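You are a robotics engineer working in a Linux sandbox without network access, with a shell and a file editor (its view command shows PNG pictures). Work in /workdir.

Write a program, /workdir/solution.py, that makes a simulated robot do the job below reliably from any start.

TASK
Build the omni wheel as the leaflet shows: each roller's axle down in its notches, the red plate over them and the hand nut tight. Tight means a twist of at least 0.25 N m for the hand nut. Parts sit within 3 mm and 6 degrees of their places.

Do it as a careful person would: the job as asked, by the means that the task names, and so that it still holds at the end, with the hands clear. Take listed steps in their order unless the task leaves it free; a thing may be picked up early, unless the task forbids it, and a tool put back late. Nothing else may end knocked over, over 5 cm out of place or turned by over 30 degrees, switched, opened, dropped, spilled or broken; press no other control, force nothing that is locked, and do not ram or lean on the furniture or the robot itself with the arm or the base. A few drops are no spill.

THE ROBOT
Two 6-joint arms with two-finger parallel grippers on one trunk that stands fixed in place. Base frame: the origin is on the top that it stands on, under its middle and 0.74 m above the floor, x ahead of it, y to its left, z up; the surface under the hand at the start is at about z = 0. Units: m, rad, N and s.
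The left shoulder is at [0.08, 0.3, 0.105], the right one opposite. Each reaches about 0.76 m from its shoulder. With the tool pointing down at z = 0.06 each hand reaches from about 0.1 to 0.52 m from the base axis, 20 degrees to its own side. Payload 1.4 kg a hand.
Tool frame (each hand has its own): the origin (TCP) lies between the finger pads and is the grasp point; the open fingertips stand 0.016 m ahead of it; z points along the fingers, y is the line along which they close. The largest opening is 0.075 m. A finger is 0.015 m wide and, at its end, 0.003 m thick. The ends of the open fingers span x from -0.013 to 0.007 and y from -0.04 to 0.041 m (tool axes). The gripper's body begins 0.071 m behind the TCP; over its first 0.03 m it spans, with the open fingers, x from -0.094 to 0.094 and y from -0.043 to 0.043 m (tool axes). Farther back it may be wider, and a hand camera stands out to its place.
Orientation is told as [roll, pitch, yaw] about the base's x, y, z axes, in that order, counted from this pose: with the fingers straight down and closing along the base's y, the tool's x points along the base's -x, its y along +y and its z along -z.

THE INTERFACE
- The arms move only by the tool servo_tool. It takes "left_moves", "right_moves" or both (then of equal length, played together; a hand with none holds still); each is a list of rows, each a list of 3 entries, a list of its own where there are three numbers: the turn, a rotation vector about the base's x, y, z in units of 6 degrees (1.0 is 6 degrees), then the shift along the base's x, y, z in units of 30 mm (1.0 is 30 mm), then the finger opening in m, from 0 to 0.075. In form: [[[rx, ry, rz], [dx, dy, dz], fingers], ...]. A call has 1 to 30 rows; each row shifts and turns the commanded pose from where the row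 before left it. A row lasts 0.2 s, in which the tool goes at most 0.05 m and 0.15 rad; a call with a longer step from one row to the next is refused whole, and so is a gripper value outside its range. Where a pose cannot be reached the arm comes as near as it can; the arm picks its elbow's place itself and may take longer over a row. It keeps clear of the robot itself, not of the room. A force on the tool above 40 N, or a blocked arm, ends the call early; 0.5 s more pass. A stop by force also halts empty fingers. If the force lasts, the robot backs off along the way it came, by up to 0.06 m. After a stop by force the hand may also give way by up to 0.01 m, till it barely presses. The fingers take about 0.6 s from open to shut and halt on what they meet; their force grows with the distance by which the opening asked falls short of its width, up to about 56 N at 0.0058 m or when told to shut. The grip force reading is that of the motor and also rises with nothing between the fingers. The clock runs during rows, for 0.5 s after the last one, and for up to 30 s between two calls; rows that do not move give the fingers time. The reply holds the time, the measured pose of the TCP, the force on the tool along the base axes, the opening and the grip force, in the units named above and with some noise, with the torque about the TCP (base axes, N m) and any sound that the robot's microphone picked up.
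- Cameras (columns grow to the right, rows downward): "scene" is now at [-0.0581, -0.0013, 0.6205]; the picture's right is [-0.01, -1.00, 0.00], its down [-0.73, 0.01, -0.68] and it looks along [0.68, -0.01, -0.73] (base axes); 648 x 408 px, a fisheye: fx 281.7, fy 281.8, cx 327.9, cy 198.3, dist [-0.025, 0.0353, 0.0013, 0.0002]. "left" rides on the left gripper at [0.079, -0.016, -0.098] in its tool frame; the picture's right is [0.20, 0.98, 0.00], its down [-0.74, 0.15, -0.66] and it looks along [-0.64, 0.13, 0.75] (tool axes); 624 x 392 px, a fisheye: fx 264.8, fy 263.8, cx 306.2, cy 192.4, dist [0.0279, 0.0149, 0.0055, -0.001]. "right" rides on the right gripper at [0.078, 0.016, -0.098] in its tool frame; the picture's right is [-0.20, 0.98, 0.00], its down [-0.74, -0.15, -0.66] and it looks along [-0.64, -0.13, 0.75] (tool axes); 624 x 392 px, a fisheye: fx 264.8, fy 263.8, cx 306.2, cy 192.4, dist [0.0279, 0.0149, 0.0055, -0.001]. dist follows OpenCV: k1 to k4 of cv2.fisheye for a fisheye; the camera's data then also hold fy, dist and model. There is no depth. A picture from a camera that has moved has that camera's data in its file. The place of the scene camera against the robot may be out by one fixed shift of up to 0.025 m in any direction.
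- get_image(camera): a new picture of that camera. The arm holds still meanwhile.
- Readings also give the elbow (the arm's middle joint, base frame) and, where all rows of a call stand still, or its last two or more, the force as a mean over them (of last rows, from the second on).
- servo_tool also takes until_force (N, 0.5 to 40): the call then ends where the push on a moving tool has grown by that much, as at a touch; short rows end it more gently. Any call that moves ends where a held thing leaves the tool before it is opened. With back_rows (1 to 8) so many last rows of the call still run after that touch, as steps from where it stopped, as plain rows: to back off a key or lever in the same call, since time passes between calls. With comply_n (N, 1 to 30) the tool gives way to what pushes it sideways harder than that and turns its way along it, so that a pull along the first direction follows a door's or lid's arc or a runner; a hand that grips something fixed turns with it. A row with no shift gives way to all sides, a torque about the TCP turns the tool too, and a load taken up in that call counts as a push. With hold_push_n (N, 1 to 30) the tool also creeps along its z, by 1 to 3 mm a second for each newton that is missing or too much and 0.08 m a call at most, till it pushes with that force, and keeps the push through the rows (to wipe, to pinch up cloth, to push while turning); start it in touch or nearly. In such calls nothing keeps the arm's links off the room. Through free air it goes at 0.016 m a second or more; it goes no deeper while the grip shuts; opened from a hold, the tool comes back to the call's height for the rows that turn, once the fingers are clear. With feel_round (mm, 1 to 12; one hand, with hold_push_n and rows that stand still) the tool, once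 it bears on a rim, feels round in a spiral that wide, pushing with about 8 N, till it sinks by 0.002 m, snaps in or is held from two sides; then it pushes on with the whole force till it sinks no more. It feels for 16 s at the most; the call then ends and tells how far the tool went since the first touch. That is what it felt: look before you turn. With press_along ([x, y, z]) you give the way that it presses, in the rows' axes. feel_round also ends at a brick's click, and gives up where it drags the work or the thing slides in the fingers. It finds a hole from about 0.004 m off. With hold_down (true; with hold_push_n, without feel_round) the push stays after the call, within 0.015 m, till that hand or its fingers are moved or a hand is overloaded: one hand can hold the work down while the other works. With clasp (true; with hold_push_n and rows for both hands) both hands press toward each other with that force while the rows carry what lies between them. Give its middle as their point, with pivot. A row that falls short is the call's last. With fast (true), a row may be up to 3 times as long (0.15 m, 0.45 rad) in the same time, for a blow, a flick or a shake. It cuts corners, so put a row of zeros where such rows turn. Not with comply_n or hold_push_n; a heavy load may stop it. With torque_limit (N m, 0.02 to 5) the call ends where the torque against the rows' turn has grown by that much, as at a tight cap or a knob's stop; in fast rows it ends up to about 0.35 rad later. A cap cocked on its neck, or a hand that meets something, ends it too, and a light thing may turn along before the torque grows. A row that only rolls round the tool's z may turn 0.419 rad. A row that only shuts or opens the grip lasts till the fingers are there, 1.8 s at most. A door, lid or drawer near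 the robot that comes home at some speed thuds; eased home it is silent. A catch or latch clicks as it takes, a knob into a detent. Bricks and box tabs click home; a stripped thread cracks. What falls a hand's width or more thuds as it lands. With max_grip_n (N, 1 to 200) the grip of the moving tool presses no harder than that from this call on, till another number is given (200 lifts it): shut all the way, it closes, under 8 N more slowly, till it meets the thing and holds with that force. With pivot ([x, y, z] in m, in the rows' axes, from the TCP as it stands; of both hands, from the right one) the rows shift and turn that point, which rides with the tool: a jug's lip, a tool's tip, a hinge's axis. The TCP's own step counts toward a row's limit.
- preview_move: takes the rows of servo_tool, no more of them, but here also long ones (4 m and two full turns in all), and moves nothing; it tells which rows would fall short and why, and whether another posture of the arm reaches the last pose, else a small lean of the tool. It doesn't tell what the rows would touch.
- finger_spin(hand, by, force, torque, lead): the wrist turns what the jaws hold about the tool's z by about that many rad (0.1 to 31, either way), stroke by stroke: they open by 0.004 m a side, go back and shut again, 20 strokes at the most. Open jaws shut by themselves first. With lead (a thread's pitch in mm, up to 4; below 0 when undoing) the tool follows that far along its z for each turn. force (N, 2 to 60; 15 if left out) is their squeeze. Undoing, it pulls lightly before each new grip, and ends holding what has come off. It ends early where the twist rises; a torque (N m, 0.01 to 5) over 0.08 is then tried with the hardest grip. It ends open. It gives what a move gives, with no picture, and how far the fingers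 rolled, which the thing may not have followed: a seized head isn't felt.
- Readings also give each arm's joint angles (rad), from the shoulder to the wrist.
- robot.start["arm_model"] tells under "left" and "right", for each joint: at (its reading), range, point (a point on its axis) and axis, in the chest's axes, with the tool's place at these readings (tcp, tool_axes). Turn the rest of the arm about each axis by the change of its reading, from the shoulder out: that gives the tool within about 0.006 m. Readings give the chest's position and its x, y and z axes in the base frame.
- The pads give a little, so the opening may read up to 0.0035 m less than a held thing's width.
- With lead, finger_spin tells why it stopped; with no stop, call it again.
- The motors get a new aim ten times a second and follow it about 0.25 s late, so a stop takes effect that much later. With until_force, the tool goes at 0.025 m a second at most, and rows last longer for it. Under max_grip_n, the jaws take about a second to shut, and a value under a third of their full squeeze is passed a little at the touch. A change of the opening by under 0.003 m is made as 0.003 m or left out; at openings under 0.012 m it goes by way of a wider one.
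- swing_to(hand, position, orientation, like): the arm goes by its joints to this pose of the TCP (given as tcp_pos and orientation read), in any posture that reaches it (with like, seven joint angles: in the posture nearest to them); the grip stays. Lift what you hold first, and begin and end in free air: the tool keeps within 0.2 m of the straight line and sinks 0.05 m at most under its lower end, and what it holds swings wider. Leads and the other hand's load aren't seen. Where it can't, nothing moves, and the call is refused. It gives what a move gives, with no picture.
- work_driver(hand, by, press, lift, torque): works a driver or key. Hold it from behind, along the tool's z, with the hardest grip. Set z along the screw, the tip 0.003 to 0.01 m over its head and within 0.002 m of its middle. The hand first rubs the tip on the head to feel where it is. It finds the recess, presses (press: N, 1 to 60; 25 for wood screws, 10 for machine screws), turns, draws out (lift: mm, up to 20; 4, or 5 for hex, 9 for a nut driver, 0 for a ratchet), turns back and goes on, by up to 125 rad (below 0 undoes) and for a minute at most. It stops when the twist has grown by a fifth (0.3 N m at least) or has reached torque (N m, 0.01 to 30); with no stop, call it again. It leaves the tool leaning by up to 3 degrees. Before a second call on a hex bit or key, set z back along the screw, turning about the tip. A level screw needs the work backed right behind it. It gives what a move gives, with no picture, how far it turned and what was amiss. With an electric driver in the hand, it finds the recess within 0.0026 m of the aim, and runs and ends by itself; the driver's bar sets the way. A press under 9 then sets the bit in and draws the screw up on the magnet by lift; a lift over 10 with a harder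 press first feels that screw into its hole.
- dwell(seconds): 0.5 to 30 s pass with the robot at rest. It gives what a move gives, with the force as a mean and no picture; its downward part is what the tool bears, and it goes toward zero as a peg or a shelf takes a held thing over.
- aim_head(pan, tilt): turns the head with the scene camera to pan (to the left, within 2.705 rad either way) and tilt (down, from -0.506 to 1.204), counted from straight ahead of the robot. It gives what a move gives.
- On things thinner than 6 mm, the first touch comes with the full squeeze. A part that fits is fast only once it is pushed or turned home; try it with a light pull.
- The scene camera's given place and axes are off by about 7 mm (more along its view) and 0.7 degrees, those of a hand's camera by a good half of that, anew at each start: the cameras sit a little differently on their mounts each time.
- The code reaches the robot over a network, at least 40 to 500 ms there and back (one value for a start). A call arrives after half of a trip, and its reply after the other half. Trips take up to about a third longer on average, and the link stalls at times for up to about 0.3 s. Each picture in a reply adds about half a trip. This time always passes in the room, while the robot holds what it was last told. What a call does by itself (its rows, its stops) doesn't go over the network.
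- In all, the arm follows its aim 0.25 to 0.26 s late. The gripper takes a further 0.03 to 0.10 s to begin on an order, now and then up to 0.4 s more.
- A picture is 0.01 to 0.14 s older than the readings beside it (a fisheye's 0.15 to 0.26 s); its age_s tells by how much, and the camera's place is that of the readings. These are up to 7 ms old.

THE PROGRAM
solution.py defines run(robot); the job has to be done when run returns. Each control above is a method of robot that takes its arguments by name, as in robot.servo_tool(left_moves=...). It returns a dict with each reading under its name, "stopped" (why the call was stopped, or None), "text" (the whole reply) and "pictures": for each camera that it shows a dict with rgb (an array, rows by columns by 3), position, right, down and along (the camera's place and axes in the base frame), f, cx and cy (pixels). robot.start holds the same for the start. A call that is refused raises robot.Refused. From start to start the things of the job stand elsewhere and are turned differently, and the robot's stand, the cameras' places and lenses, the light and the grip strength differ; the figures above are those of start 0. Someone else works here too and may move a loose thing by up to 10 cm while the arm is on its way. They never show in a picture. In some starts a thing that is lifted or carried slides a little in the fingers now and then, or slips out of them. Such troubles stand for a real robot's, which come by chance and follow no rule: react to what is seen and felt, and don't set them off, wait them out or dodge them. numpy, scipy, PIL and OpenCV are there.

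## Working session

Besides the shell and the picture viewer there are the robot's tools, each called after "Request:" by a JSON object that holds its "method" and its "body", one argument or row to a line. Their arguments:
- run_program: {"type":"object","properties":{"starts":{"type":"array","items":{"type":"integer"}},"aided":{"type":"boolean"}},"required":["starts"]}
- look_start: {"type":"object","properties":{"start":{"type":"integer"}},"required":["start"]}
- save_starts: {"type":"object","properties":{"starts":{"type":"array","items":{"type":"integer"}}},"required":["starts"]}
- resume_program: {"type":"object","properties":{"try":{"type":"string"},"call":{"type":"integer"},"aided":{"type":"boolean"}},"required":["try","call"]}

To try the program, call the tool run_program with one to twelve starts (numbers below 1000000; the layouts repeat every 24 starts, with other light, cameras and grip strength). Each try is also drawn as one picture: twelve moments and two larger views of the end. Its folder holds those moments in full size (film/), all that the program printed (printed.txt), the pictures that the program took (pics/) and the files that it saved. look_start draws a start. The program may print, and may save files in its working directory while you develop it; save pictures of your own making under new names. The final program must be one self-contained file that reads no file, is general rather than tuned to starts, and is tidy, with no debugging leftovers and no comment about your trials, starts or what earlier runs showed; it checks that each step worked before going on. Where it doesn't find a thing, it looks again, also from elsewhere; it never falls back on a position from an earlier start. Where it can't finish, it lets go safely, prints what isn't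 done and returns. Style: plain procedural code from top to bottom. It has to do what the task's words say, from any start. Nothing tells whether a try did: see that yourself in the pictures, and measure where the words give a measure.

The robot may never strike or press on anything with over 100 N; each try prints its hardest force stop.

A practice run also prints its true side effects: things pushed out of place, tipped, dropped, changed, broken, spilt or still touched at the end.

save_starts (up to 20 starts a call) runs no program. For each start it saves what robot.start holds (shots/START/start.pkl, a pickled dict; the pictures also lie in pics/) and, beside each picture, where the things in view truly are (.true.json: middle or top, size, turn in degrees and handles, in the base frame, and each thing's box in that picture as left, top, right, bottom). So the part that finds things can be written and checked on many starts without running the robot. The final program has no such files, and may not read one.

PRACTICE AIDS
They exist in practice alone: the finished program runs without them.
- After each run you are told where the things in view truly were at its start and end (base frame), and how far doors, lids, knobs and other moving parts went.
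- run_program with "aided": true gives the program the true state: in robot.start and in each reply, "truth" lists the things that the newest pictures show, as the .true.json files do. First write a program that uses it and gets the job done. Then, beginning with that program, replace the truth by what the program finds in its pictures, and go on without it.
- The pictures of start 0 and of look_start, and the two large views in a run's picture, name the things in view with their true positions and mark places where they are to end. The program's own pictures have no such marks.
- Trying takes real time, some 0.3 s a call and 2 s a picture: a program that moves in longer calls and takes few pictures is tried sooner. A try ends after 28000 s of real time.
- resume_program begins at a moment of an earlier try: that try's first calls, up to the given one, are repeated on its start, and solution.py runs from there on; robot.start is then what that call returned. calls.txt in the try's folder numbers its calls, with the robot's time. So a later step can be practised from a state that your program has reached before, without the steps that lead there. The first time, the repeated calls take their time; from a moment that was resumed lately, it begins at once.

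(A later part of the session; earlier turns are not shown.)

```bash
cd /workdir; dev/L 029_start35 380 830 'lag\|  > \|survey\|seats' 190 | head -150
```

```text
[380] held nut fit 0.99/1.00 seen 0.50 [-4.6 -0.2 22.7] axis [ -0.7 0. -57.3] was [-4.2 -0.4 23. ] at [238.7 2.1 46.1] ([0.236, 0.002, 0.055], 114.0, 1)
[382] ## DROP nut [ 0.7 23.1 0. ]
[385] ## Setback: the nut slipped out of the fingers
[390] learn wheel fit 0.99 seen 0.99 sur 6035 miss [ 0.9 0.2 0.5 0.3 0.4 -0. ] err [ 0.1 -0.9 0.1 -2.4 0.2 0.3] at [ 331.8 -198.9 0. 0. 0. 34.8] 
[393] learn wheel fit 0.98 seen 1.00 sur 7 miss [-3.3 1.2 -0.2 -0.7 1.1 -0.3] err [ 0.2 -1.7 -0.3 -1.6 1. 0.1] at [ 331.7 -199.6 0.1 -0. 0. 34.4] 
[393] nut 0.26 [ 0.1 -0. 61.7 0. 0.1 11.6] ([0.34, -0.106, 0.009], 101.0, 180) ([0.33, -0.201, 0.026], -56.0, 0)
[393] MARK nut 722
[393] room 0 230.0
[394] grasp right nut [ 339.2 -104.9 -0.6 0.1 -0. 41.1] 7.3 [60. 0. 0.]
[394] grasp right nut [ 339.2 -104.9 -0.6 0.1 -0. 41.1] 1.0 [60. 0. 0.]
[397] learn nut fit 0.74 seen 1.00 sur 570 miss [ 1.7 1.2 -6.6 2.3 -3.1 0.1] err [ 0.3 -1.4 -0.4 -1.7 0.6 0.1] at [ 340. -105.4 -0.6 1. -1.1 40. ] ([0.34, -0.106, 0.009], 101.0, 180)
[399] learn nut fit 0.65 seen 1.00 sur 11 miss [ 1.6 1. -6.1 0.6 0.1 0.3] err [ 0.6 -1.3 -0.4 -2.1 0.1 -0. ] at [ 340.4 -105.3 -1.2 0.8 -1.2 40.3] ([0.34, -0.106, 0.009], 101.0, 180)
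[404] held nut fit 0.47/0.00 seen 0.54 [-6.7 -0.1 27.4] axis [ 3.3 -0.3 -57.2] was [-3.6 0.5 22.9] at [ 339. -102.6 40.1] ([0.339, -0.105, 0.055], 101.0, 179)
[404] put right [300. -60. 0. 0. 0. 60.] 0.8
[406] down [301.2 -59.3 -0.4 0.4 -0.2 59.8]
[417] grasp right nut [300.1 -59.1 -0.9 -0. -0. -0.4] 8.1 [-0. 0. 0.]
[417] grasp right nut [300.1 -59.1 -0.9 -0. -0. -0.4] 0.6 [-0. 0. 0.]
[420] learn nut fit 0.73 seen 1.00 sur 1002 miss [ 2. 0.4 -6.2 -0.1 -3.3 -0. ] err [ 0.4 -1.2 -0.3 -1.9 0.4 0. ] at [299.4 -58.8 -0.5 0. -1.3 -0. ] ([0.3, -0.06, 0.009], 120.0, 180)
[422] learn nut fit 0.66 seen 1.00 sur 9 miss [ 2.5 -0.5 -5.9 0.1 0.4 -0.1] err [ 0.3 -1.3 -0.3 -1.8 0.8 0. ] at [298.8 -58.9 -1.2 0.1 -1. -0.1] ([0.3, -0.06, 0.009], 120.0, 180)
[427] held nut fit 0.51/0.00 seen 0.51 [-8.5 -0.7 27.5] axis [ 3.9 1.6 -57.1] was [-3.6 -0.7 22.8] at [302.5 -60. 40. ] ([0.301, -0.059, 0.055], 119.0, 179)
[427] put right [260. -20. 0. 0. 0. 0.] 0.8
[429] down [262.3 -20.2 -0.2 0. -0.5 -0. ]
[440] grasp right nut [264.3 -19.8 -1.1 0. -0. 60.5] 8.4 [-60. 0. 0.]
[440] grasp right nut [264.3 -19.8 -1.1 0. -0. 60.5] 0.7 [-60. 0. 0.]
[443] learn nut fit 0.74 seen 1.00 sur 2099 miss [-0.3 -1.1 -5.2 -2.3 -1.8 -0. ] err [ 0. -1.2 -0.2 -1.8 1.1 0.1] at [263.4 -20.1 -0.5 -0.3 -0.7 58.9] ([0.264, -0.02, 0.009], 119.0, 180)
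[445] learn nut fit 0.73 seen 1.00 sur 6 miss [ 1.4 -2.4 -4.9 -0.3 -0.3 0. ] err [-0. -1.2 -0.1 -1.9 1.3 0. ] at [263.2 -19.9 -1. -0.2 -0.7 58.8] ([0.264, -0.02, 0.009], 119.0, 180)
[450] held nut fit 0.43/0.00 seen 0.49 [-7.3 -1. 25.9] axis [ 2.8 4.1 -57.1] was [-4.1 -1.2 23.4] at [265.9 -20.2 42.8] ([0.265, -0.018, 0.055], 119.0, 180)
[450] put right [220. 20. 0. 0. 0. 60.] 0.8
[452] down [222.2 21. 0.2 -0. -0.4 59.9]
[463] grasp right nut [223.2 22.3 -0.9 0. -0. -0.2] 8.7 [-0. 0. 0.]
[463] grasp right nut [223.2 22.3 -0.9 0. -0. -0.2] 0.7 [-0. 0. 0.]
[466] learn nut fit 0.73 seen 1.00 sur 1938 miss [ 0.7 -0.7 -3.7 1.1 -1.3 0. ] err [-0.2 -1.2 -0. -1.9 1.5 0.1] at [222.7 21.9 -0.3 0.1 -0.2 -0.8] ([0.224, 0.022, 0.009], 120.0, 180)
[468] learn nut fit 0.70 seen 1.00 sur 4 miss [ 2.7 -0.4 -3.7 0.9 -0.2 0.2] err [-0.1 -1.3 0. -2. 1.6 0.1] at [222.8 21.9 -0.7 0.2 -0.2 -0.7] ([0.224, 0.022, 0.009], 120.0, 180)
[473] held nut fit 0.48/0.00 seen 0.49 [-9. -1.1 26.6] axis [ 5.5 2.9 -57. ] was [-3.4 -1.5 23.4] at [227.9 22.3 42.4] ([0.225, 0.025, 0.055], 118.0, 179)
[473] put right [160. 40. 0. 0. 0. 0.] 0.8
[475] down [160.4 41.5 0.1 0.2 -0.1 -0.2]
[481] grasp right nut [162.8 43.5 -1. 0. -0. -0.6] 7.9 [-0. 0. 0.]
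[483] grasp right nut [162.8 43.5 -1. 0. -0. -0.6] 0.2 [-0. 0. 0.]
[485] learn nut fit 0.72 seen 1.00 sur 1541 miss [ 1.1 -1.5 -2.8 1.4 -0.8 0. ] err [-0.2 -1.2 0. -2. 1.7 0.1] at [162.7 42.7 -0.3 0.2 -0.1 -1.7] ([0.164, 0.044, 0.009], 119.0, 180)
[489] learn nut fit 0.70 seen 1.00 sur 3 miss [ 2.8 -0.6 -2.8 0.5 -0.4 -0.1] err [-0.1 -1.2 -0. -2.1 1.7 0.1] at [162.8 42.7 -0.5 0.3 -0.1 -1.6] ([0.164, 0.044, 0.009], 119.0, 180)
[494] held nut fit 0.45/0.00 seen 0.50 [-8.4 -0.5 25. ] axis [ 4.1 0.6 -57.1] was [-4.9 -1.6 22.8] at [165.8 43. 44.3] ([0.164, 0.046, 0.056], 119.0, 180)
[494] put right [280. -40. 0. 0. 0. -30.] 1.0
[496] down [280. -38.5 -2.9 -0. -0.3 -29.9]
[507] grasp right nut [280.8 -37.1 -0.9 0. -0. 29.5] 8.6 [-60. 0. 0.]
[507] grasp right nut [280.8 -37.1 -0.9 0. -0. 29.5] 0.6 [-60. 0. 0.]
[510] learn nut fit 0.73 seen 1.00 sur 6648 miss [-1. -0.2 -5.6 -1.2 -1.1 -0. ] err [-0.3 -1.1 -0. -2.1 2. 0.1] at [278.6 -36. -0.5 -0.1 -0.1 30.3] ([0.281, -0.038, 0.009], 91.0, 180)
[512] learn nut fit 0.71 seen 1.00 sur 7 miss [ 1.5 -3. -5. -0.2 -0.5 -0.3] err [-0.3 -1. 0. -2.4 2.1 0.1] at [278.6 -35.7 -1. -0. -0.2 30.1] ([0.281, -0.038, 0.009], 91.0, 180)
[517] held nut fit 0.47/0.00 seen 0.49 [-8.3 -0.7 25.9] axis [ 2.9 1.8 -57.2] was [-4.1 -1.5 23. ] at [281.1 -38. 41.6] ([0.282, -0.036, 0.054], 90.0, 180)
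[517] put right [220. 20. 0. 0. 0. 30.] 0.8
[519] down [220.2 20.2 0.4 0.1 -0.1 30. ]
[530] grasp right nut [222.9 19.5 -0.7 -0.1 -0. 30.1] 8.3 [-0. 0. 0.]
[530] grasp right nut [222.9 19.5 -0.7 -0.1 -0. 30.1] 0.7 [-0. 0. 0.]
[533] learn nut fit 0.71 seen 1.00 sur 857 miss [ 0.3 1.9 -3.9 1.7 -0.9 0. ] err [-0.4 -1.1 0.2 -2.3 2.1 0.1] at [221.8 19.8 -0.4 0.3 0. 29.4] ([0.224, 0.019, 0.009], 90.0, 180)
[535] learn nut fit 0.69 seen 1.00 sur 3 miss [ 1.9 -0.8 -3.3 1.3 -0.9 0.2] err [-0.4 -1.1 0.2 -2.2 2.1 0.2] at [222.1 19.4 -0.7 0.6 0. 29.6] ([0.224, 0.019, 0.009], 90.0, 180)
[540] held nut fit 0.51/1.00 seen 0.50 [-6.6 -0.6 24.9] axis [ 4.9 1.2 -57.1] was [-2.8 -0.7 22.8] at [225.1 20.7 42.7] ([0.223, 0.022, 0.055], 90.0, 179)
[542] learn wheel fit 1.00 seen 0.85 sur 7932 miss [-2.3 3.5 -1.6 1.8 -0.3 0. ] err [-0.2 -0.9 0.2 -2.3 0.5 0.3] at [ 330.8 -200.3 -0. 0. 0. 34.2] 
[542] held nut fit 0.39/0.00 seen 0.51 [-5.2 -0.7 23.8] axis [ 2.7 4.3 -57.1] was [-2.8 -0.7 22.8] at [ 332.9 -194.7 80.2] ([0.332, -0.195, 0.097], -174.0, 177)
[542] line 7.0 [ 0.4 4.9 22.3] [ 0. -2.2 0.5]
[544] learn wheel fit 1.00 seen 0.84 sur 1 miss [ 0.2 0.2 -0.4 0.3 -0. -0. ] err [-0.2 -0.9 0.3 -2.4 0.3 0.2] at [ 331. -200.3 -0. 0. 0. 34.1] 
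[544] held nut fit 0.43/1.00 seen 0.53 [-2. 0.8 20. ] axis [ -2.4 -1.3 -57.2] was [-2.8 -0.7 22.8] at [ 330.5 -200.2 63.7] ([0.329, -0.198, 0.076], -175.0, 178)
[544] line 7.0 [1.1 1. 2. ] [-0. -0.3 -0. ]
[546] learn wheel fit 1.00 seen 0.84 sur 1 miss [ 0. 0.4 -0.4 0.2 -0. 0. ] err [-0.2 -0.8 0.2 -2.4 0.2 0.1] at [ 331. -200.2 -0. 0. 0. 34.1] 
[546] held nut fit 0.51/1.00 seen 0.51 [-4.7 -0.3 23.2] axis [ 1.2 1.6 -57.3] was [-2.8 -0.7 22.8] at [ 329.8 -198.3 59.4] ([0.33, -0.199, 0.075], -175.0, 178)
[546] line 7.0 [0.2 0.5 1.1] [ 0.1 -0.4 -0.1]
[548] learn wheel fit 0.99 seen 0.87 sur 0 miss [-0.1 0.2 -0.2 0.1 0. 0.1] err [-0.2 -0.8 0.2 -2.4 0.2 0.1] at [ 331. -200.2 -0. 0. 0. 34. ] 
[548] line 0.0 [ -0.6 0.3 -12.6] [-0. -0.6 -0.2]
[553] MARK screw 1055
[555] learn wheel fit 0.99 seen 0.97 sur 1 miss [-0.4 1.3 0. 0.3 -0. 0.2] err [-0.1 -0.7 -0. -2.4 -0.1 -0.6] at [ 330.8 -200.3 0. 0. -0. 33.7] 
[555] nut 0.52 [-0.1 0. 39.3 -0.1 -0.1 35.8] ([0.331, -0.2, 0.044], -24.0, 180) ([0.33, -0.201, 0.026], -56.0, 0)
[562] learn wheel fit 0.99 seen 0.78 sur 1 miss [ 0.5 -0.1 -0.5 -0. 0.1 -0.1] err [ 0. -0.6 0.2 -2.8 -0.1 -0.7] at [ 330.6 -200.2 0. 0. -0. 33.6] 
[562] nut 0.5 [-0. -0.1 29. 0. -0.1 18.5] ([0.331, -0.2, 0.044], 112.0, 180) ([0.33, -0.2, 0.026], -56.0, 0)
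[587] twists [ 0. 12. 15. 13. 11. 13. 8. 10. 14. 11. 13. 10. 6. 7. 11. 5. 4. 12. 1. 6.] 0.03 33.88
[589] learn wheel fit 1.00 seen 0.72 sur 6 miss [ 0.5 0.6 -0.4 -0.1 0.1 -0.1] err [ 0.2 -0.5 0.3 -2.9 -0. -1. ] at [ 330.4 -200.3 0. 0.1 -0. 33.4] 
[589] nut 0.42 [-0. -0. 30.2 0. -0.1 47.4] ([0.33, -0.2, 0.044], -94.0, 180) ([0.331, -0.2, 0.026], -56.0, 0)
[589] ## Setback: the nut is not on the stud
[594] learn wheel fit 0.99 seen 1.00 sur 1 miss [-0.6 -0.5 -0.8 -0.1 0.2 -0.2] err [ 0.2 -0.6 0.4 -3. 0.2 -0.9] at [ 330.3 -200.4 -0. 0.1 0. 33.3] 
[597] learn wheel fit 0.99 seen 1.00 sur 14 miss [-0.6 0.4 1.7 0.9 -0.5 0.6] err [-0.3 -0.4 0. -2.5 0.4 -0.6] at [ 330.5 -199.9 0.1 0.2 0. 33.5] 
[597] nut 0.83 [ 0. -0.2 26.3 0.2 -0. -8.2] ([0.33, -0.2, 0.044], -94.0, 180) ([0.331, -0.2, 0.026], -56.0, 0)
[597] MARK screw 1223
[600] learn wheel fit 1.00 seen 0.97 sur 1 miss [ 0.3 0. 0.6 0.5 0.1 -0.6] err [-0.2 -0.7 0.4 -2.8 0.1 -0.1] at [ 330.6 -199.9 0.1 0.2 0. 33.6] 
[600] nut 0.61 [-0.1 0.1 30.6 -0.1 -0.2 -8.9] ([0.33, -0.2, 0.044], -94.0, 180) ([0.331, -0.2, 0.026], -56.0, 0)
[623] twists [ 0. 11. 13. 12. 14. 11. 7. 10. 14. 10. 8. 6. 7. 7. 9. 2. 5. 7.] 0.03 33.22000000000001
[625] learn wheel fit 1.00 seen 0.74 sur 7 miss [ 0.2 1.1 -0.2 0. 0.2 0.2] err [ 0.2 -0.7 0.1 -2.6 0.2 -0.6] at [ 330.5 -199.8 0.1 0.2 0. 33.6] 
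[625] nut 0.46 [-0.1 0.1 38.3 -0.3 -0.1 31.9] ([0.331, -0.201, 0.044], 86.0, 180) ([0.331, -0.2, 0.026], -56.0, 0)
[632] learn wheel fit 0.99 seen 0.77 sur 18 miss [ 1.7 0.8 -0.2 0.1 -0. -0.1] err [ 0.5 -0.6 0.2 -2.6 0.1 -0.8] at [ 330.6 -199.6 0.1 0.2 0. 33.6] 
[632] nut 0.47 [ 0. -0. 41.9 -0.1 0. 35.4] ([0.333, -0.199, 0.044], -134.0, 180) ([0.332, -0.199, 0.026], -56.0, 0)
[635] ## Setback: the fingers missed the nut
[641] learn wheel fit 0.98 seen 0.97 sur 1 miss [ 1.8 -0.2 1. -0.3 -0. 0.2] err [ 0.6 -0.6 0.3 -2.7 0.5 -1.2] at [ 330.6 -199.7 0.1 0.2 0. 33.5] 
[644] learn wheel fit 0.93 seen 1.00 sur 19 miss [ 0.6 0.5 1.1 -0.3 1.7 -0.2] err [ 1.2 -1.5 1.1 -3.5 1. -1.1] at [ 330.7 -199.1 0.3 0.2 0. 33.8] 
[644] nut 0.8 [ 0.1 0.2 24.4 -0.1 0. 12.1] ([0.333, -0.198, 0.044], -134.0, 180) ([0.333, -0.198, 0.026], -56.0, 0)
[644] MARK screw 1430
[646] learn wheel fit 0.99 seen 0.94 sur 5 miss [ 0.4 1. -0.3 0.7 -1.1 0.3] err [ 0.9 -0.8 0.8 -3.2 0.3 -1. ] at [ 330.7 -199. 0.3 0.2 0. 33.8] 
[646] nut 0.54 [-0.1 -0.1 30.1 0.1 -0.1 12.3] ([0.333, -0.198, 0.044], -134.0, 180) ([0.333, -0.198, 0.026], -56.0, 0)
[671] twists [ 0. 12.5 11.5 12.5 12.5 8.5 7.5 10.5 10.5 10.5 9.5 9.5 7.5 10.5 5.5 6.5 11.5 10.5 7.5 16.5] 0.035 33.33
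[673] learn wheel fit 0.99 seen 0.74 sur 2 miss [ 0.3 0.2 -0.4 0.2 -0.1 -0.2] err [ 1. -0.7 0.8 -3.3 0.2 -1.1] at [ 330.7 -199. 0.2 0.2 0.1 33.8] 
[673] nut 0.44 [ 0.1 -0.1 29.5 0.1 0.1 -11.9] ([0.333, -0.198, 0.044], 25.0, 180) ([0.334, -0.198, 0.026], -56.0, 0)
[696] twists [ 0. 11.5 13.5 7.5 8.5 9.5 13.5 9.5 8.5 5.5 8.5 9.5 3.5 6.5 10.5 7.5 7.5 8.5] 0.035 32.23000000000001
[698] learn wheel fit 0.99 seen 0.75 sur 3 miss [ 0.6 -0.4 -0.3 0.2 -0.1 -0. ] err [ 1. -0.6 0.9 -3.5 0.1 -1.1] at [ 330.7 -199. 0.2 0.2 0.1 33.7] 
[698] nut 0.54 [-0. -0.1 28.9 -0. -0.1 -9.7] ([0.334, -0.198, 0.044], -155.0, 180) ([0.334, -0.199, 0.026], -56.0, 0)
[721] twists [ 0. 8.5 13.5 13.5 10.5 7.5 11.5 12.5 8.5 9.5 12.5 7.5 7.5 7.5 9.5 4.5 6.5 6.5] 0.035 32.890000000000015
[723] learn wheel fit 0.99 seen 0.73 sur 1 miss [ 0.1 -0.3 -0.2 0.1 0.1 -0. ] err [ 1. -0.6 1. -3.6 0.1 -1.1] at [ 330.7 -199. 0.2 0.2 0.1 33.7] 
[723] nut 0.53 [ 0.1 -0.1 29. 0.2 0.1 -11.1] ([0.334, -0.198, 0.044], 25.0, 180) ([0.334, -0.198, 0.026], -56.0, 0)
[747] twists [ 0. 11.5 9.5 14.5 11.5 14.5 12.5 11.5 14.5 9.5 9.5 10.5 3.5 11.5 9.5 11.5 10.5 12.5] 0.035 32.67000000000001
[749] learn wheel fit 1.00 seen 0.74 sur 1 miss [ 0.2 -0.4 -0.1 0. 0.1 -0. ] err [ 1. -0.5 1. -3.6 0.1 -1. ] at [ 330.7 -199.1 0.2 0.2 0.1 33.7] 
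[749] nut 0.49 [ 0. -0.1 29.4 0.2 -0.1 48.9] ([0.334, -0.198, 0.044], -155.0, 180) ([0.334, -0.198, 0.026], -56.0, 0)
[773] twists [ 0. 6.5 9.5 15.5 15.5 16.5 16.5 17.5 17.5 12.5 15.5 14.5 10.5 8.5 15.5 11.5 15.5 11.5] 0.035 51.37000000000002
[775] learn wheel fit 1.00 seen 0.73 sur 2 miss [ 0.2 -0.4 0. 0.1 0.1 -0. ] err [ 1. -0.5 1.1 -3.7 0.1 -1. ] at [ 330.7 -199.1 0.2 0.2 0. 33.7] 
[775] nut 0.37 [ 0. -0.1 29.4 0.1 0. -11.6] ([0.334, -0.198, 0.044], 25.0, 180) ([0.334, -0.198, 0.026], -56.0, 0)
[775] ## Setback: the nut is not on the stud
[780] learn wheel fit 0.94 seen 1.00 sur 3 miss [ 0.1 -1.3 -0.4 -0. -0.2 -0.1] err [ 0.8 -0.5 1.5 -3.7 0.3 -0.6] at [ 330.7 -199.1 0.1 0.2 0.1 33.7] 
[783] learn wheel fit 1.00 seen 0.99 sur 19 miss [-1.1 -2.4 1.8 0.8 0.1 0.6] err [ 0.4 -0.2 0.8 -3.7 0.5 -0.6] at [ 330.7 -198.9 0.3 0.3 0.1 33.8] 
[783] nut 0.76 [ 0.2 -0.2 26.7 0.2 0.1 51.6] ([0.334, -0.198, 0.044], 25.0, 180) ([0.334, -0.198, 0.026], -56.0, 0)
[783] MARK screw 2006
[786] learn wheel fit 1.00 seen 0.93 sur 5 miss [ 1.1 -0.8 0.8 0.4 -0. -0.6] err [ 0.4 -0.4 1.8 -4.4 0.3 0.1] at [ 330.8 -199. 0.2 0.3 0.1 33.8] 
[786] nut 0.56 [ 0. -0.1 30. 0. -0. -9.4] ([0.334, -0.198, 0.044], 25.0, 180) ([0.334, -0.198, 0.026], -56.0, 0)
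[809] twists [ 0. 14.5 8.5 11.5 15.5 8.5 11.5 13.5 13.5 8.5 11.5 11.5 10.5 6.5 7.5 7.5 8.5 5.5] 0.035 34.75999999999999
[811] learn wheel fit 0.99 seen 0.72 sur 9 miss [-0.3 1.6 0.4 0.2 0.2 0.3] err [ 0.9 -0.6 1.3 -3.8 0.3 -0.5] at [ 330.6 -199. 0.2 0.3 0.1 33.9] 
[811] nut 0.5 [ 0. -0.1 29.2 0.1 0.1 -10.9] ([0.335, -0.198, 0.044], -155.0, 180) ([0.335, -0.198, 0.026], -56.0, 0)
```

```bash
cd /workdir; dev/S '029_start2[69]*' | cut -c1-2200; dev/L 029_start29 520 720 'lag\|  > \|survey\|seats\|learn wheel' 170 | head -70
```

```text
== 26: [61] DROP roller [ 0.8 -1.1 -0. ]; [64] the roller slipped out of the fingers; [168] DROP roller [2.  0.5 0. ]; [171] the roller slipped out of the fingers; [239] DROP plate [ 3.6 -1.4 -0. ]; [242] the plate slipped out of the fingers; [247] Looking again: the plate lies loose on the hub; [317] DROP nut [-3.9  4.7 -0. ]; [320] the nut slipped out of the fingers; [357] the left hand can't get at the nut; [458] the left arm was stopped: stopped in row 1 (left hand): the arm was blocked (arm near the robot's body); the commanded pose is now the measured one; [487] the nut is not where it was last seen; [640] the left hand can't get at the nut; [757] the nut is not where it was last seen; [838] the left hand can't get at the nut; [905] the nut is not where it was last seen; [1104] the left han

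== 29: [35] DROP roller [ 2.   0.7 -0. ]; [38] the roller slipped out of the fingers; [190] DROP roller [ 7.4 28.2  0. ]; [193] the roller slipped out of the fingers; [444] DROP plate [-31.8  28.9  -0. ]; [447] the plate slipped out of the fingers; [452] Looking again: the plate lies loose on the hub; [526] DROP nut [ 5.1  1.7 -0. ]; [529] the nut slipped out of the fingers; [547] the right arm was stopped: SLIP; [586] the nut is not where it was last seen; [819] no loose nut is to be found within reach; [869] the nut is not where it was last seen; [921] no loose nut is to be found within reach; [943] the nut is not where it was last seen; [1072] no loose nut is to be found within reach; [1098] the nut is not where it was last seen; [1099] Not done: the hand nut is not tight.; 

029_start29 16 turns 0.01 pitch -0.00 final z 33.50..34.49 seen [54.9 25.  22.3] minfit 0.2
[524] held nut fit 0.96/1.00 seen 0.50 [-2.8 -0.2 19.2] axis [ -0.3 0.9 -57.3] was [-4.7 0.3 20.9] at [263.7 122.3 55. ] ([0.261, 0.122, 0.06], 161.0, 0)
[526] ## DROP nut [ 5.1 1.7 -0. ]
[529] ## Setback: the nut slipped out of the fingers
[537] nut 0.25 [-0.1 -0.1 29.6 0.1 -0.1 12.5] ([0.388, -0.284, 0.034], 109.0, 178) ([0.342, -0.3, 0.026], -60.0, 0)
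[537] MARK nut 919
[537] room 0 90.0
[537] grasp right wheel [ 341.3 -298.7 0.8 -0.6 0.4 30. ] 0.5 [-105. 0. 0.]
[546] put right [ 340. -140. 0. 0. 0. 60.] 1.0
[547] ## Setback: the right arm was stopped: stopped in row 6 (right hand): the held thing left the tool; the commanded pose is now the measured one
[555] nut 0.39 [-0. 0.1 27.9 -0.1 0. 7.9] ([0.394, -0.246, 0.034], 115.0, 178) ([0.35, -0.266, 0.026], -52.0, 0)
[555] MARK nut 964
[555] room 0 90.0
[584] grasp right nut [ 459.3 -303.7 -8.2 9.1 2.7 46. ] 19.2 [-33.5 -8.2 -4.2]
[584] grasp right nut [ 459.3 -303.7 -8.2 9.1 2.7 46. ] 15.3 [-33.5 -8.2 -4.2]
[586] missing nut [ 459.3 -303.7 -8.2 9.1 2.7 46. ]
[586] ## Setback: the nut is not where it was last seen
[596] nut 0.3 [ 0.1 -0.1 21.8 0.2 0.2 4.6] ([0.394, -0.246, 0.034], 115.0, 178) ([0.35, -0.266, 0.026], -52.0, 0)
[596] MARK nut 1091
[596] room 0 90.0
[609] grasp right nut [ 225.8 -564. -1.4 -16.1 -7. 18.8] 9.3 [-60. 0. 0.]
[609] grasp right nut [ 225.8 -564. -1.4 -16.1 -7. 18.8] 0.1 [-60. 0. 0.]
[611] missing nut [ 225.8 -564. -1.4 -16.1 -7. 18.8]
[611] ## Setback: the nut is not where it was last seen
[620] nut 0.2 [-0. -0. 49.4 -0.1 -0.1 40.6] ([0.394, -0.246, 0.034], 115.0, 178) ([0.35, -0.266, 0.026], -52.0, 0)
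[620] MARK nut 1158
[620] room 0 90.0
[633] grasp right nut [ 222.1 -532.1 24.7 -2.2 -12.5 24.4] 9.6 [-60. 0. 0.]
[633] grasp right nut [ 222.1 -532.1 24.7 -2.2 -12.5 24.4] 0.1 [-60. 0. 0.]
[635] learn nut fit 0.59 seen 1.00 sur 7671 miss [-65.4 -0.4 19.4 10.3 13.8 -1.3] err [ 1. -1.3 2.2 -1. -2.4 4.6] at [ 160. -551.3 18.9 7.4 14.3 15.4] ([0.394, -0.246, 0.
[637] grasp right nut [ 160. -551.3 18.9 7.4 14.3 15.4] 0.2 [-60. 0. 0.]
[639] missing nut [ 160. -551.3 18.9 7.4 14.3 15.4]
[639] ## Setback: the nut is not where it was last seen
[646] nut 0.26 [-0.1 -0.1 24. 0.1 -0.1 -1.5] ([0.394, -0.246, 0.034], 115.0, 178) ([0.35, -0.266, 0.026], -52.0, 0)
[646] MARK nut 1246
[646] room 0 90.0
[676] grasp right nut [449.6 -52.7 10.4 -12.8 12.9 9. ] 11.7 [ 60. 0. -38.]
[676] grasp right nut [449.6 -52.7 10.4 -12.8 12.9 9. ] 5.8 [ 60. 0. -38.]
[678] missing nut [449.6 -52.7 10.4 -12.8 12.9 9. ]
[678] ## Setback: the nut is not where it was last seen
[687] nut 0.27 [-0. -0.1 22.7 0.2 -0. 0.8] ([0.394, -0.246, 0.034], 115.0, 178) ([0.35, -0.266, 0.026], -52.0, 0)
[687] MARK nut 1397
[687] room 0 90.0
[700] grasp right nut [ 477.2 -631.1 26.4 22.8 2.6 64.3] 12.4 [-120. 0. -50.]
[700] grasp right nut [ 477.2 -631.1 26.4 22.8 2.6 64.3] 3.6 [-120. 0. -50.]
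[702] missing nut [ 477.2 -631.1 26.4 22.8 2.6 64.3]
[702] ## Setback: the nut is not where it was last seen
[709] nut 0.25 [-0.1 0.1 31.8 -0.1 -0.1 -5.8] ([0.394, -0.246, 0.034], 115.0, 178) ([0.35, -0.266, 0.026], -52.0, 0)
[709] MARK nut 1465
[709] room 0 90.0
```

```bash
cd /workdir; cat src/c_motion.py
```

```text
# ---------------------------------------------------------------- keeping clear of things

def true_joints(arm):
    return joints_for(arm["stated"], arm["read"]) + arm["errors"]


def tool_of(arm):
    return link_frames(arm, true_joints(arm))[-1]


def reachable(arm, joints, spare=0.0):
    read = joints - arm["errors"]
    return np.all((read > JOINT_LOW + spare) & (read < JOINT_HIGH - spare), axis=-1)


def arm_balls(arm, joints, opening):
    """Balls that cover an arm and what it holds: their middles for each row of joint angles, and their radii."""
    upper = [[0, 0, z, 50] for z in (150, 210, 264)]
    fore = [[x, 0, 60, 48] for x in (50, 115, 180, 245)]
    wrist = [[0, 0, -74, 48], [60, 0, -66, 46]]
    finger = np.array([[2.5, 1.5, 13.5, 2.5], [-4, 1.5, 13.5, 2.5], [1, 2.5, 4, 4], [-10, 2.5, 4, 4], [-1, 3, -10, 6],
                       [-19, 3, -10, 6], [-4, 6, -27, 9], [-31, 6, -27, 9], [-8, 11, -50, 14], [-40, 11, -50, 14]])
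    finger[:, 1] += opening / 2 / MM
    hand = [*finger, *finger * (1, -1, 1, 1), *([x, y, -87, 24] for x in (-76, -44, -12) for y in (-30, 0, 30)),
            [-44, 0, -120, 40], [45, -16 * arm["side"], -106, 17], [86, -16 * arm["side"], -106, 20]]
    if arm["held"]:
        cloud = np.vstack(solid(arm["held"]["kind"]))
        corners = cloud[np.argmax(cloud @ prism(circle(1)[1::3], -1, 1).T, axis=0)]
        hand += [[*corner / MM, 1] for corner in apply(arm["held"]["pose"], corners)]
    groups = [np.array(group) * MM for group in (upper, fore, wrist, hand)]
    middles = [apply(frames, group[:, :3]) for frames, group in zip(link_frames(arm, joints), groups)]
    return np.concatenate(middles, axis=-2), np.vstack(groups)[:, 3]


def robot_balls(job, arms):
    """Rows of middle and radius of balls that cover the mast, the arms' bases and the given arms."""
    rows = [[0, 0, 0.025, 0.06]] + [[0.02 - 0.26 * z, 0, z, 0.035] for z in np.arange(0.1, 0.5, 0.04)]
    rows += [[*arm["stated"]["base"][:2], z, 0.055] for arm in job["arms"] for z in (0.03, 0.1)]
    return np.vstack([rows] + [np.column_stack(arm_balls(arm, true_joints(arm), arm["width"])) for arm in arms])


def obstacles(job, arm, skip):
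    """Upright cylinders that an arm must not touch, as rows of middle, radius and half height."""
    rows = list(robot_balls(job, [other for other in job["arms"] if other["name"] != arm["name"]])[:, [0, 1, 2, 3, 3]])
    rows += [[-0.13, 0, 0, 0.07, 0.6], [*arm["stated"]["base"], 0.048, 0.15]]
    shapes = {"roller": [[-6, 0, 0, 12.5, 12], [6, 0, 0, 12.5, 12]], "nut": [[0, 0, 0, 20, 18]],
              "plate": [[0, 0, 0, 66, 8], [0, 0, 0, 21, 18]], "hub": [[0, 0, 0, 70, 26], [0, 0, 0, 14, 52]],
              "wheel": [[0, 0, 0, 70, 26], [0, 0, 0, 21, 61]]}
    if skip and apart(skip, job["wheel"]) < 0.1:
        shapes["hub"][:1] = [[*seat_of(index)[:3, 3] / MM, 14, 12] for index in np.flatnonzero(job["filled"])]
        shapes["hub"] += [[*middle, 0, 6, 16] for middle in circle(55)[3::6]] + [[0, 0, 0, 31, 16]]
    for thing in filter(None, job["things"] + [job["wheel"]]):
        if thing is not skip and believable(thing):
            shape = np.array(shapes[thing["kind"]]) * MM
            rows += list(np.c_[apply(thing["pose"], shape[:, :3]), shape[:, 3:]])
    return np.array(rows, np.float32)


def outside(*sides):
    """The distance from a convex shape, given how far a point lies beyond sides that are square to each other."""
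    return norm(np.maximum(sides, 0), axis=0) + np.minimum(np.max(sides, axis=0), 0)


def clearance(job, arm, joints, opening, skip=None):
    """For each row of joint angles, the arm's distance from the nearest obstacle and from the table."""
    middles, radii = arm_balls(arm, joints, opening)
    across, back, up = np.moveaxis(apply(inv(job["leaflet"]), middles), -1, 0)
    before = (up * LEAFLET[1] - back * LEAFLET[2]) / norm(LEAFLET[1:])
    gaps = outside(abs(across) - LEAFLET[0], np.maximum(before, up - LEAFLET[2]), back - 0.195)
    gaps = np.minimum(gaps, job["edges"][1][0] - middles @ job["edges"][0][0])
    x, y, z = np.moveaxis(np.float32(middles), -1, 0)
    base_x, base_y, _ = abs(arm["stated"]["base"])
    gaps = np.minimum(gaps, outside(abs(x - base_x) - 0.04, abs(abs(y) - base_y) - 0.108, z - 0.075))  # the arms' feet
    for at_x, at_y, at_z, radius, half in obstacles(job, arm, skip):
        gaps = np.minimum(gaps, outside(np.hypot(x - at_x, y - at_y) - radius, abs(z - at_z) - half))
    return (gaps - radii).min(axis=-1), (z - radii).min(axis=-1)


def backed(tool, distance):
    """A tool pose drawn back, halfway between straight up and along its fingers."""
    return pose(at=distance * unit(Z - tool[..., :3, 2])) @ tool


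def effort(job, arm, tools, opening, skip=None):
    """How awkward each of some tool poses is to get to from above; infinite where it can't be done."""
    low, high = joints_for(arm, tools), joints_for(arm, backed(tools, HOVER))
    possible = reachable(arm, low, 0.06) & reachable(arm, high, 0.06)
    costs = np.full(len(tools), np.inf)
    if possible.any():
        low, high = low[possible], high[possible]
        gap, height = clearance(job, arm, low, opening, skip)
        gap = np.minimum(gap, clearance(job, arm, high, opening, skip)[0])
        cramped = 6 * np.maximum(1 - gap / (15 * MM), 0) ** 2 + 0.5 * np.maximum(1 - gap / (50 * MM), 0)
        strained = np.sum([~reachable(arm, low, spare) for spare in (0.1, 0.15, 0.2, 0.3)], axis=0) / 2
        strained += 10 * np.maximum(-0.7 - np.minimum(low, high)[:, 2], 0)  # a stretched arm sways
        way = 0.15 * norm(high - true_joints(arm), axis=1)
        costs[possible] = np.where((gap > -3 * MM) & (height > -2 * MM), cramped + strained + way, np.inf)
    return costs


def joints_between(start, end):
    return np.linspace(start, end, 2 + int(norm((end - start) * JOINT_LEVERS) / 0.012))


def route(job, arm, goal, opening, count=60):
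    """A short way to some joint angles that keeps well clear of everything, by way of some of so many random stops."""
    start = true_joints(arm)
    shares, sizes = job["random"].random((2, 25 * count, 1))
    stops = start + np.clip(1.3 * shares - 0.15, 0, 1) * (goal - start)
    stops += job["random"].normal(0, (0.6, 0.6, 0.6, 0.5, 0.15, 0.7), stops.shape) * sizes
    stops = stops[reachable(arm, stops, 0.1)]

    def room(joints):
        gap, height = clearance(job, arm, joints, opening)
        x, y, _ = np.transpose(apply(link_frames(arm, joints)[-1], [-WRIST_TO_TOOL])[:, 0] - arm["base"])
        ahead_of_base = x * np.cos(joints[:, 0]) + y * np.sin(joints[:, 0])
        return np.min([gap, height - 20 * MM, ahead_of_base - 50 * MM], axis=0)

    least = min(8 * MM, *room(np.array([start, goal])) - 3 * MM)
    stops = np.vstack([start, goal, stops[room(stops) > least + 10 * MM][:count]])
    costs = norm((stops[:, None] - stops) * JOINT_LEVERS, axis=-1) + 0.02
    checked = set()
    while True:
        totals, previous = dijkstra(costs, indices=0, return_predecessors=True)
        if not np.isfinite(totals[1]):
            if count > 100:
                raise RuntimeError(f"the {arm['name']} arm finds no free way")
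            return route(job, arm, goal, opening, 2 * count)
        path = [1]
        while path[0] != 0:
            path.insert(0, previous[path[0]])
        legs = set(zip(path, path[1:])) - checked
        if not legs:
            return stops[path]
        for a, b in legs:
            gaps = room(joints_between(stops[a], stops[b]))
            costs[a, b] *= 1 + 12 * np.mean(np.maximum(1 - gaps / (28 * MM), 0) ** 2) if gaps.min() > least else np.inf
        checked |= legs


# ---------------------------------------------------------------- moving

def command(job, control, **arguments):
    """Calls one of the robot's controls and notes the readings of both arms."""
    reply = getattr(job["robot"], control)(**arguments)
    for arm in job["arms"]:
        orientation = Rotation.from_euler("xyz", reply[arm["name"] + "_orientation"]).as_matrix() @ DOWN
        arm["read"] = pose(orientation, reply[arm["name"] + "_tcp_pos"])
        arm["width"] = reply[arm["name"] + "_grip_width"]
        arm.setdefault("aim", arm["read"])
    return reply


def as_read(arm, tool):
    """What the arm reads when its tool truly has this pose."""
    joints = joints_for(arm, tool)
    if not reachable(arm, joints, -0.05):
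        raise RuntimeError(f"a pose is out of the {arm['name']} arm's reach")
    return link_frames(arm["stated"], joints - arm["errors"])[-1]


def row_for(shift, spin, opening):
    return [(spin / (6 * DEG)).tolist(), (shift / (30 * MM)).tolist(), float(opening)]


def follow(job, arm, tools, step=0.04, rest=1):
    """Eases the tool through some poses, by at most a step each row, and rests there. Gives the last reply."""
    goals = [arm["aim"]] + [as_read(arm, tool) for tool in tools]
    legs = [difference(start, end) for start, end in zip(goals, goals[1:])]
    times = np.cumsum([0] + [max(norm(shift) / step, norm(spin) / 0.145, 1e-6) for shift, spin in legs])
    aims = [arm["aim"]]
    for phase in np.linspace(0, np.pi / 2, int(times[-1] * np.pi / 2) + 4)[1:] if legs else []:
        leg, share = divmod(np.interp(times[-1] * np.sin(phase) ** 2, times, np.arange(len(times))) - 1e-9, 1)
        aims.append(between(goals[int(leg)], goals[int(leg) + 1], share))
    aims += aims[-1:] * rest
    rows = [row_for(shift, spin, arm["opening"]) for shift, spin in map(difference, aims, aims[1:])]
    for first in range(0, len(rows), 30):
        reply = command(job, "servo_tool", **{arm["name"] + "_moves": rows[first:first + 30]})
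        if reply["stopped"]:
            arm["aim"], arm["free moves"] = arm["read"], 0
            return reply
    arm["aim"] = aims[-1]
    return reply


def move(job, arm, tools, step=0.04):
    """Moves through free air. There the arm rests close to the robot's aim, which tells where that aim is."""
    for _ in range(4):
        reply = follow(job, arm, tools, step)
        if reply["stopped"]:
            raise RuntimeError(f"the {arm['name']} arm was stopped: {reply['stopped']}")
        if arm["held"] and arm["width"] < 4 * MM:
            raise RuntimeError(f"the {arm['held']['kind']} slipped out of the fingers")
        shift, spin = difference(arm["aim"], arm["read"])
        debug("lag", shift / MM, spin / DEG)  #DBG
        arrived = norm(shift * (1, 1, 0.5)) < 6 * MM and norm(spin) < 3 * DEG
        arm["free moves"] = arm["free moves"] + 1 if arrived else 1
        arm["aim"] = between(arm["aim"], arm["read"], max(1 / arm["free moves"], 0.06))
        if arrived:
            return
        if norm(shift) > 40 * MM:
            break
        tools = tools[-1:]
    raise RuntimeError(f"the {arm['name']} arm fell short by {norm(shift) / MM:.0f} mm")


def travel(job, arm, tool, opening=WIDE_OPEN):
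    """Goes round whatever is in the way to a tool pose; empty fingers take the given opening."""
    if not arm["held"]:
        arm["opening"] = opening
    stops = route(job, arm, joints_for(arm, tool), max(arm["opening"], arm["width"] if arm["held"] else 0))
    joints = np.vstack([joints_between(start, end)[1:] for start, end in zip(stops, stops[1:])])
    move(job, arm, link_frames(arm, joints)[-1])


def set_fingers(job, arm, opening):
    arm["opening"] = float(min(opening, WIDE_OPEN))
    follow(job, arm, [], rest=2)


def park(job, arm, bearing=70 * DEG):
    """Takes an arm out of the way, to about this bearing from straight ahead toward its own side."""
    angle, reach, height = combinations(np.arange(-60, 131, 10) * DEG, [0.2, 0.25, 0.3], [0.09, 0.13])
    tools = pose(turn(Z, angle * arm["side"]), arm["base"]) @ pose(DOWN, np.c_[reach, 0 * reach, height])
    costs = 4 * effort(job, arm, raised(tools, -HOVER / 2), WIDE_OPEN) + 1.5 * abs(angle - bearing)
    for choice in np.argsort(costs)[:np.isfinite(costs).sum():4][:5]:
        try:
            return travel(job, arm, tools[choice])
        except RuntimeError as trouble:
            print("Parking elsewhere:", trouble)
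```

```bash
cd /workdir; cat src/a_geometry.py
```

```text
"""Builds the omni wheel: eight rollers into the hub, the red plate over them, the hand nut tight.

The head camera tells roughly where things lie. The hand cameras measure them by fitting their
outlines, and each such measurement also corrects the arm's joint readings. Poses are 4 x 4
matrices in the base frame unless a name says otherwise; units are m, rad and N.
"""
import cv2
import numpy as np
from numpy.linalg import inv, norm
from scipy.ndimage import map_coordinates
from scipy.sparse.csgraph import dijkstra
from scipy.spatial.transform import Rotation

MM = 0.001
DEG = np.pi / 180
X, Y, Z = np.eye(3)

# The parts; "wheel" is the hub with the plate on it. A roller's frame is at its middle, with x along
# the axle; the others' frames are at their foot.
ROLLER_RADIUS = 12 * MM
WHEEL_RADIUS = 66 * MM
HUB_TOP = 16.3 * MM
POST_TOP = 31.5 * MM
STUD_TOP = 52 * MM
SEAT_RADIUS = 57.9 * MM
SEAT_HEIGHT = 13.6 * MM
PLATE_TOP = 7.3 * MM
BOSS_TOP = 18 * MM
NUT_TOP = 18 * MM
NUT_SEAT = 33.5 * MM
TWIST_NEEDED = 0.25
TWIST_AIMED = 0.37
LEAFLET = np.array([0.21, 0.147, 0.262])  # half its width, how far it leans back, its height
REST_HEIGHT = {"roller": ROLLER_RADIUS, "hub": 0, "wheel": 0, "plate": 0, "nut": 0}
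SEEN_HEIGHT = {"roller": ROLLER_RADIUS, "hub": HUB_TOP, "wheel": HUB_TOP + PLATE_TOP, "plate": PLATE_TOP / 2,
               "nut": NUT_TOP / 2}
RADIUS = {"roller": 22 * MM, "hub": WHEEL_RADIUS, "wheel": WHEEL_RADIUS, "plate": WHEEL_RADIUS, "nut": 20 * MM}
GRIP_WIDTH = {"roller": 24 * MM, "hub": 8 * MM, "wheel": 8 * MM, "plate": 41 * MM, "nut": 36 * MM}
SYMMETRY = {"roller": 180 * DEG, "hub": 45 * DEG, "wheel": 45 * DEG, "plate": 45 * DEG, "nut": 60 * DEG}
SPOKED = ("hub", "wheel", "plate")
STUDDED = ("hub", "wheel")

# The arms. Joints: base, shoulder, elbow, wrist pitch, wrist swing, roll.
DOWN = np.diag([-1.0, 1, -1])
WRIST_TO_TOOL = np.array([0.044, 0, 0.1663])
JOINT_LOW = np.array([-2.5, -1.45, -1.1, -3.0, -1.45, -2.04])
JOINT_HIGH = np.array([2.5, 2.0, 1.42, -0.05, 1.45, 2.04])
JOINT_LEVERS = np.array([0.45, 0.45, 0.35, 0.25, 0.18, 0.1])
READY_JOINTS = np.array([0, 0.44, -0.265, -0.175, 0, 0])  # the tool points down, straight ahead of the arm
WHOLE_TABLE = (np.array([0.35, -0.05]), 0.75)  # middle and half width of the square that the arms can reach
WIDE_OPEN = 0.075
NUT_OPENING = 0.054
HOVER = 0.05


# ---------------------------------------------------------------- poses and kinematics

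def turn(axis, angle):
    """Rotation matrix, or one for each of several angles."""
    return Rotation.from_rotvec(np.multiply.outer(angle, axis)).as_matrix()


def pose(rotation=np.eye(3), at=(0, 0, 0)):
    """Pose matrix, or one for each of several rotations or places."""
    result = np.zeros(np.broadcast_shapes(np.shape(rotation)[:-2], np.shape(at)[:-1]) + (4, 4))
    result[..., :3, :3], result[..., :3, 3], result[..., 3, 3] = rotation, at, 1
    return result


def from_vector(vector):
    return pose(Rotation.from_rotvec(vector[3:]).as_matrix(), vector[:3])


def to_vector(frame):
    return np.r_[frame[:3, 3], Rotation.from_matrix(frame[:3, :3]).as_rotvec()]


def apply(frame, points):
    """Where points lie that are given in a frame, or in each of several frames."""
    origin = frame[:3, 3] if frame.ndim == 2 else frame[:, None, :3, 3]
    return np.asarray(points) @ np.swapaxes(frame[..., :3, :3], -1, -2) + origin


def raised(frame, height):
    return pose(at=height * Z) @ frame


def heading(frame):
    return np.arctan2(frame[1, 0], frame[0, 0])


def wrap(angle, period):
    return (angle + period / 2) % period - period / 2


def unit(vectors):
    return vectors / (norm(vectors, axis=-1, keepdims=True) + 1e-12)


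def difference(start, end):
    """The shift and the turn, along the base axes, that lead from one pose to another."""
    return end[:3, 3] - start[:3, 3], to_vector(end @ inv(start))[3:]


def between(start, end, share):
    shift, spin = difference(start, end)
    return pose(turn(spin, share) @ start[:3, :3], start[:3, 3] + share * shift)


def combinations(*values):
    """Every combination of the given values, as one flat array for each."""
    return [grid.ravel() for grid in np.meshgrid(*values, indexing="ij")]


def link_frames(arm, joints):
    """The frames of upper arm, forearm, wrist and tool."""
    base, shoulder, elbow, pitch, swing, roll = np.transpose(joints)
    upper = pose(turn(Z, base), arm["base"]) @ pose(turn(Y, shoulder), (0.02, 0, 0.105))
    fore = upper @ pose(turn(Y, elbow), (0, 0, 0.264))
    wrist = fore @ pose(turn(Y, pitch), (0.245, 0, 0.06))
    hand = wrist @ pose(turn(X, swing) @ turn(Z, roll) @ DOWN, (0, 0, -0.074))
    return upper, fore, wrist, hand @ pose(at=WRIST_TO_TOOL)


def joints_for(arm, tool):
    """The joint angles for one or several tool poses; out of reach, those of the stretched arm."""
    x, y, z = np.transpose(tool[..., :3, 3] - tool[..., :3, :3] @ WRIST_TO_TOOL - arm["base"])
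    base = np.arctan2(y, x)
    rest = turn(Z, -base) @ tool[..., :3, :3] @ DOWN
    lean = np.arctan2(rest[..., 0, 2], rest[..., 2, 2])
    swing = -np.arcsin(np.clip(rest[..., 1, 2], -1, 1))
    roll = np.arctan2(rest[..., 1, 0], rest[..., 1, 1])
    ahead, up = np.hypot(x, y) - 0.02 + 0.074 * np.sin(lean), z - 0.105 + 0.074 * np.cos(lean)
    upper, fore = 0.264, np.hypot(0.245, 0.06)
    span = np.clip(np.hypot(ahead, up), 0.02, upper + fore - 1e-6)
    shoulder = np.arctan2(ahead, up) - np.arccos((upper**2 + span**2 - fore**2) / (2 * upper * span))
    elbow = np.arccos((span**2 - upper**2 - fore**2) / (2 * upper * fore)) - np.arctan2(0.245, 0.06)
    return np.stack([base, shoulder, elbow, lean - shoulder - elbow, swing, roll], axis=-1)


# ---------------------------------------------------------------- shapes and their outlines
# A solid is a list of convex point clouds. An outline is a pair of arrays, points and tangents,
# that runs anticlockwise round the thing as the camera sees it.

def prism(corners, low, high):
    return np.vstack([np.c_[corners, np.full(len(corners), z)] for z in (low, high)])


def circle(radius, centre=(0, 0)):
    angles = np.arange(48) * 7.5 * DEG
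    return radius * np.c_[np.cos(angles), np.sin(angles)] + centre


def spoke_corners():
    """The corners of each of the eight spokes, from its root round its end and back to its root."""
    side = np.array([[31.0, 9.35, 0], [44.85, 15.45, 0], [64.2, 15.45, 0]]) * MM
    other_side = (side * (1, -1, 1))[::-1] @ turn(Z, 45 * DEG).T
    spoke = np.vstack([side, turn(Z, 22.5 * DEG) @ X * WHEEL_RADIUS, other_side])
    return [spoke @ turn(Z, k * 45 * DEG).T for k in range(8)]


def solid(kind):
    if kind == "roller":
        profile = [(x, 11.8 - 1.33 * (x / 13.45) ** 2) for x in np.linspace(-13.45, 13.45, 11)]
        profile += [(-14.93, 8.74), (14.93, 8.74)]
        return [np.vstack([np.c_[np.full(48, x), circle(radius)] for x, radius in profile]) * MM]
    if kind == "nut":
        lobes = [prism(circle(6 * MM, centre), 4.5 * MM, NUT_TOP) for centre in circle(14 * MM)[::8]]
        return lobes + [prism(circle(15 * MM), 0, NUT_TOP), prism(circle(16 * MM), 0, 4.5 * MM)]
    spokes = np.array(spoke_corners())[..., :2]
    faces = [*spokes[:, [0, 1, 5, 6]], *spokes[:, 1:6], np.vstack(spokes[:, [0, 6]])]
    if kind == "hub":
        return [prism(face, 0, HUB_TOP) for face in faces]
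    plate = [prism(face, 0, PLATE_TOP) for face in faces] + [prism(circle(20.5 * MM), 0, BOSS_TOP)]
    return [piece + (kind == "wheel") * HUB_TOP * Z for piece in plate]


def along_lines(lines, spacing):
    """The outline that follows some lines, each given by its corners."""
    points, tangents = [], []
    for corners in lines:
        corners = np.asarray(corners, float)
        steps = np.diff(corners, axis=0)
        way = np.r_[0, np.cumsum(norm(steps, axis=1))]
        stops = np.linspace(0, way[-1], max(3, round(way[-1] / spacing)))[1:-1]
        points.append(np.stack([np.interp(stops, way, column) for column in corners.T], axis=1))
        tangents.append(unit(steps)[np.searchsorted(way, stops) - 1])
    return np.vstack(points), np.vstack(tangents)


def silhouette(pieces, eye):
    """The outline of a solid as seen from a point in its own frame."""
    back = unit(eye)
    right = unit(np.cross(np.eye(3)[np.argmin(abs(back))], back))
    axes = np.array([right, np.cross(back, right), back])

    def flatten(points):
        local = (points - eye) @ axes.T
        return (400 - 4000 * norm(eye) * local[:, :2] / local[:, 2:]).astype(np.float32)

    cover, lines = np.zeros((800, 800), np.uint8), []
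    for piece in pieces:
        rim = piece[cv2.convexHull(flatten(piece), returnPoints=False)[:, 0]]
        cv2.fillConvexPoly(cover, np.int32(flatten(rim).round()), 1)
        lines.append(np.vstack([rim, rim[:1]]))
    points, tangents = along_lines(lines, 1.2 * MM)
    outside = points + 0.7 * MM * unit(np.cross(tangents, eye - points))
    free = sample(cover, flatten(outside)) < 0.5
    return points[free], tangents[free]


def outline_of(kind):
    """A function that gives a part's outline for a place of the eye. Of hub and wheel it is that of the top."""
    pieces, lines = solid(kind), []
    if kind not in STUDDED:
        return lambda eye: silhouette(pieces, eye)
    for a, b, c, tip, d, e, f in np.array(spoke_corners()) + SEEN_HEIGHT[kind] * Z:
        past_notches = [(a, b, (b + c) / 2), (c, tip, d), ((d + e) / 2, e, f)]
        lines += (past_notches if kind == "hub" else [(a, b, c, tip, d, e, f)]) + [(f, turn(Z, 45 * DEG) @ a)]
    points, tangents = along_lines(lines, 2 * MM)

    def facing_away(eye):
        rays = (eye - points) / (eye[2] - SEEN_HEIGHT[kind])
        past_nut = np.min([norm((points + rise * rays)[:, :2], axis=1) for rise in (0.012, 0.025, 0.038)], axis=0)
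        clear = (np.cross(rays, tangents)[:, 2] < 0.05) & (past_nut > 21 * MM)
        return points[clear], tangents[clear]

    return facing_away if kind == "wheel" else lambda eye: (points, tangents)


def seated_outline(eye):
    """A roller's outline without what the spokes beside its seat hide."""
    points, tangents = silhouette(solid("roller"), eye)
    below = np.maximum(HUB_TOP - SEAT_HEIGHT - points[:, 2], 0)
    clear = abs(points[:, 0] + below * eye[0] / eye[2]) < 15.3 * MM
    return points[clear], tangents[clear]


def finger_outline(opening):
    """The edges of the parted fingers that a hand camera sees against the table, in the tool frame."""
    finger = np.array([[5, 22.5, -45], [5, 7.9, -10.5], [5, 3.6, 13], [5, 2.4, 16], [5, 0, 16],
                       [-6.5, -0.1, 13], [-18.9, 0.15, 0], [-34.2, 1.3, -16]]) * MM + opening / 2 * Y
    lines = [finger[:3], finger[3:5], finger[3:5], finger[5:]]
    return along_lines(lines + [line[::-1] * (1, -1, 1) for line in lines], 2.5 * MM)


def finger_solid(opening):
    sections = []
    for back, thickness, z in [(-6, 3, 16), (-19, 6, 0), (-30, 8, -10.5), (-47, 15, -28), (-57, 23, -45), (-57, 30, -71)]:
        sections.append(np.c_[(*combinations([back, 5], [0, thickness]), np.full(4, z))] * MM + opening / 2 * Y)
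    return [np.vstack(pair) * (1, side, 1) for pair in zip(sections, sections[1:]) for side in (1, -1)]


def seat_of(index):
    """The pose of a seated roller in the hub's frame."""
    return pose(turn(Z, index * 45 * DEG)) @ pose(turn(Z, 90 * DEG), (SEAT_RADIUS, 0, SEAT_HEIGHT))
```

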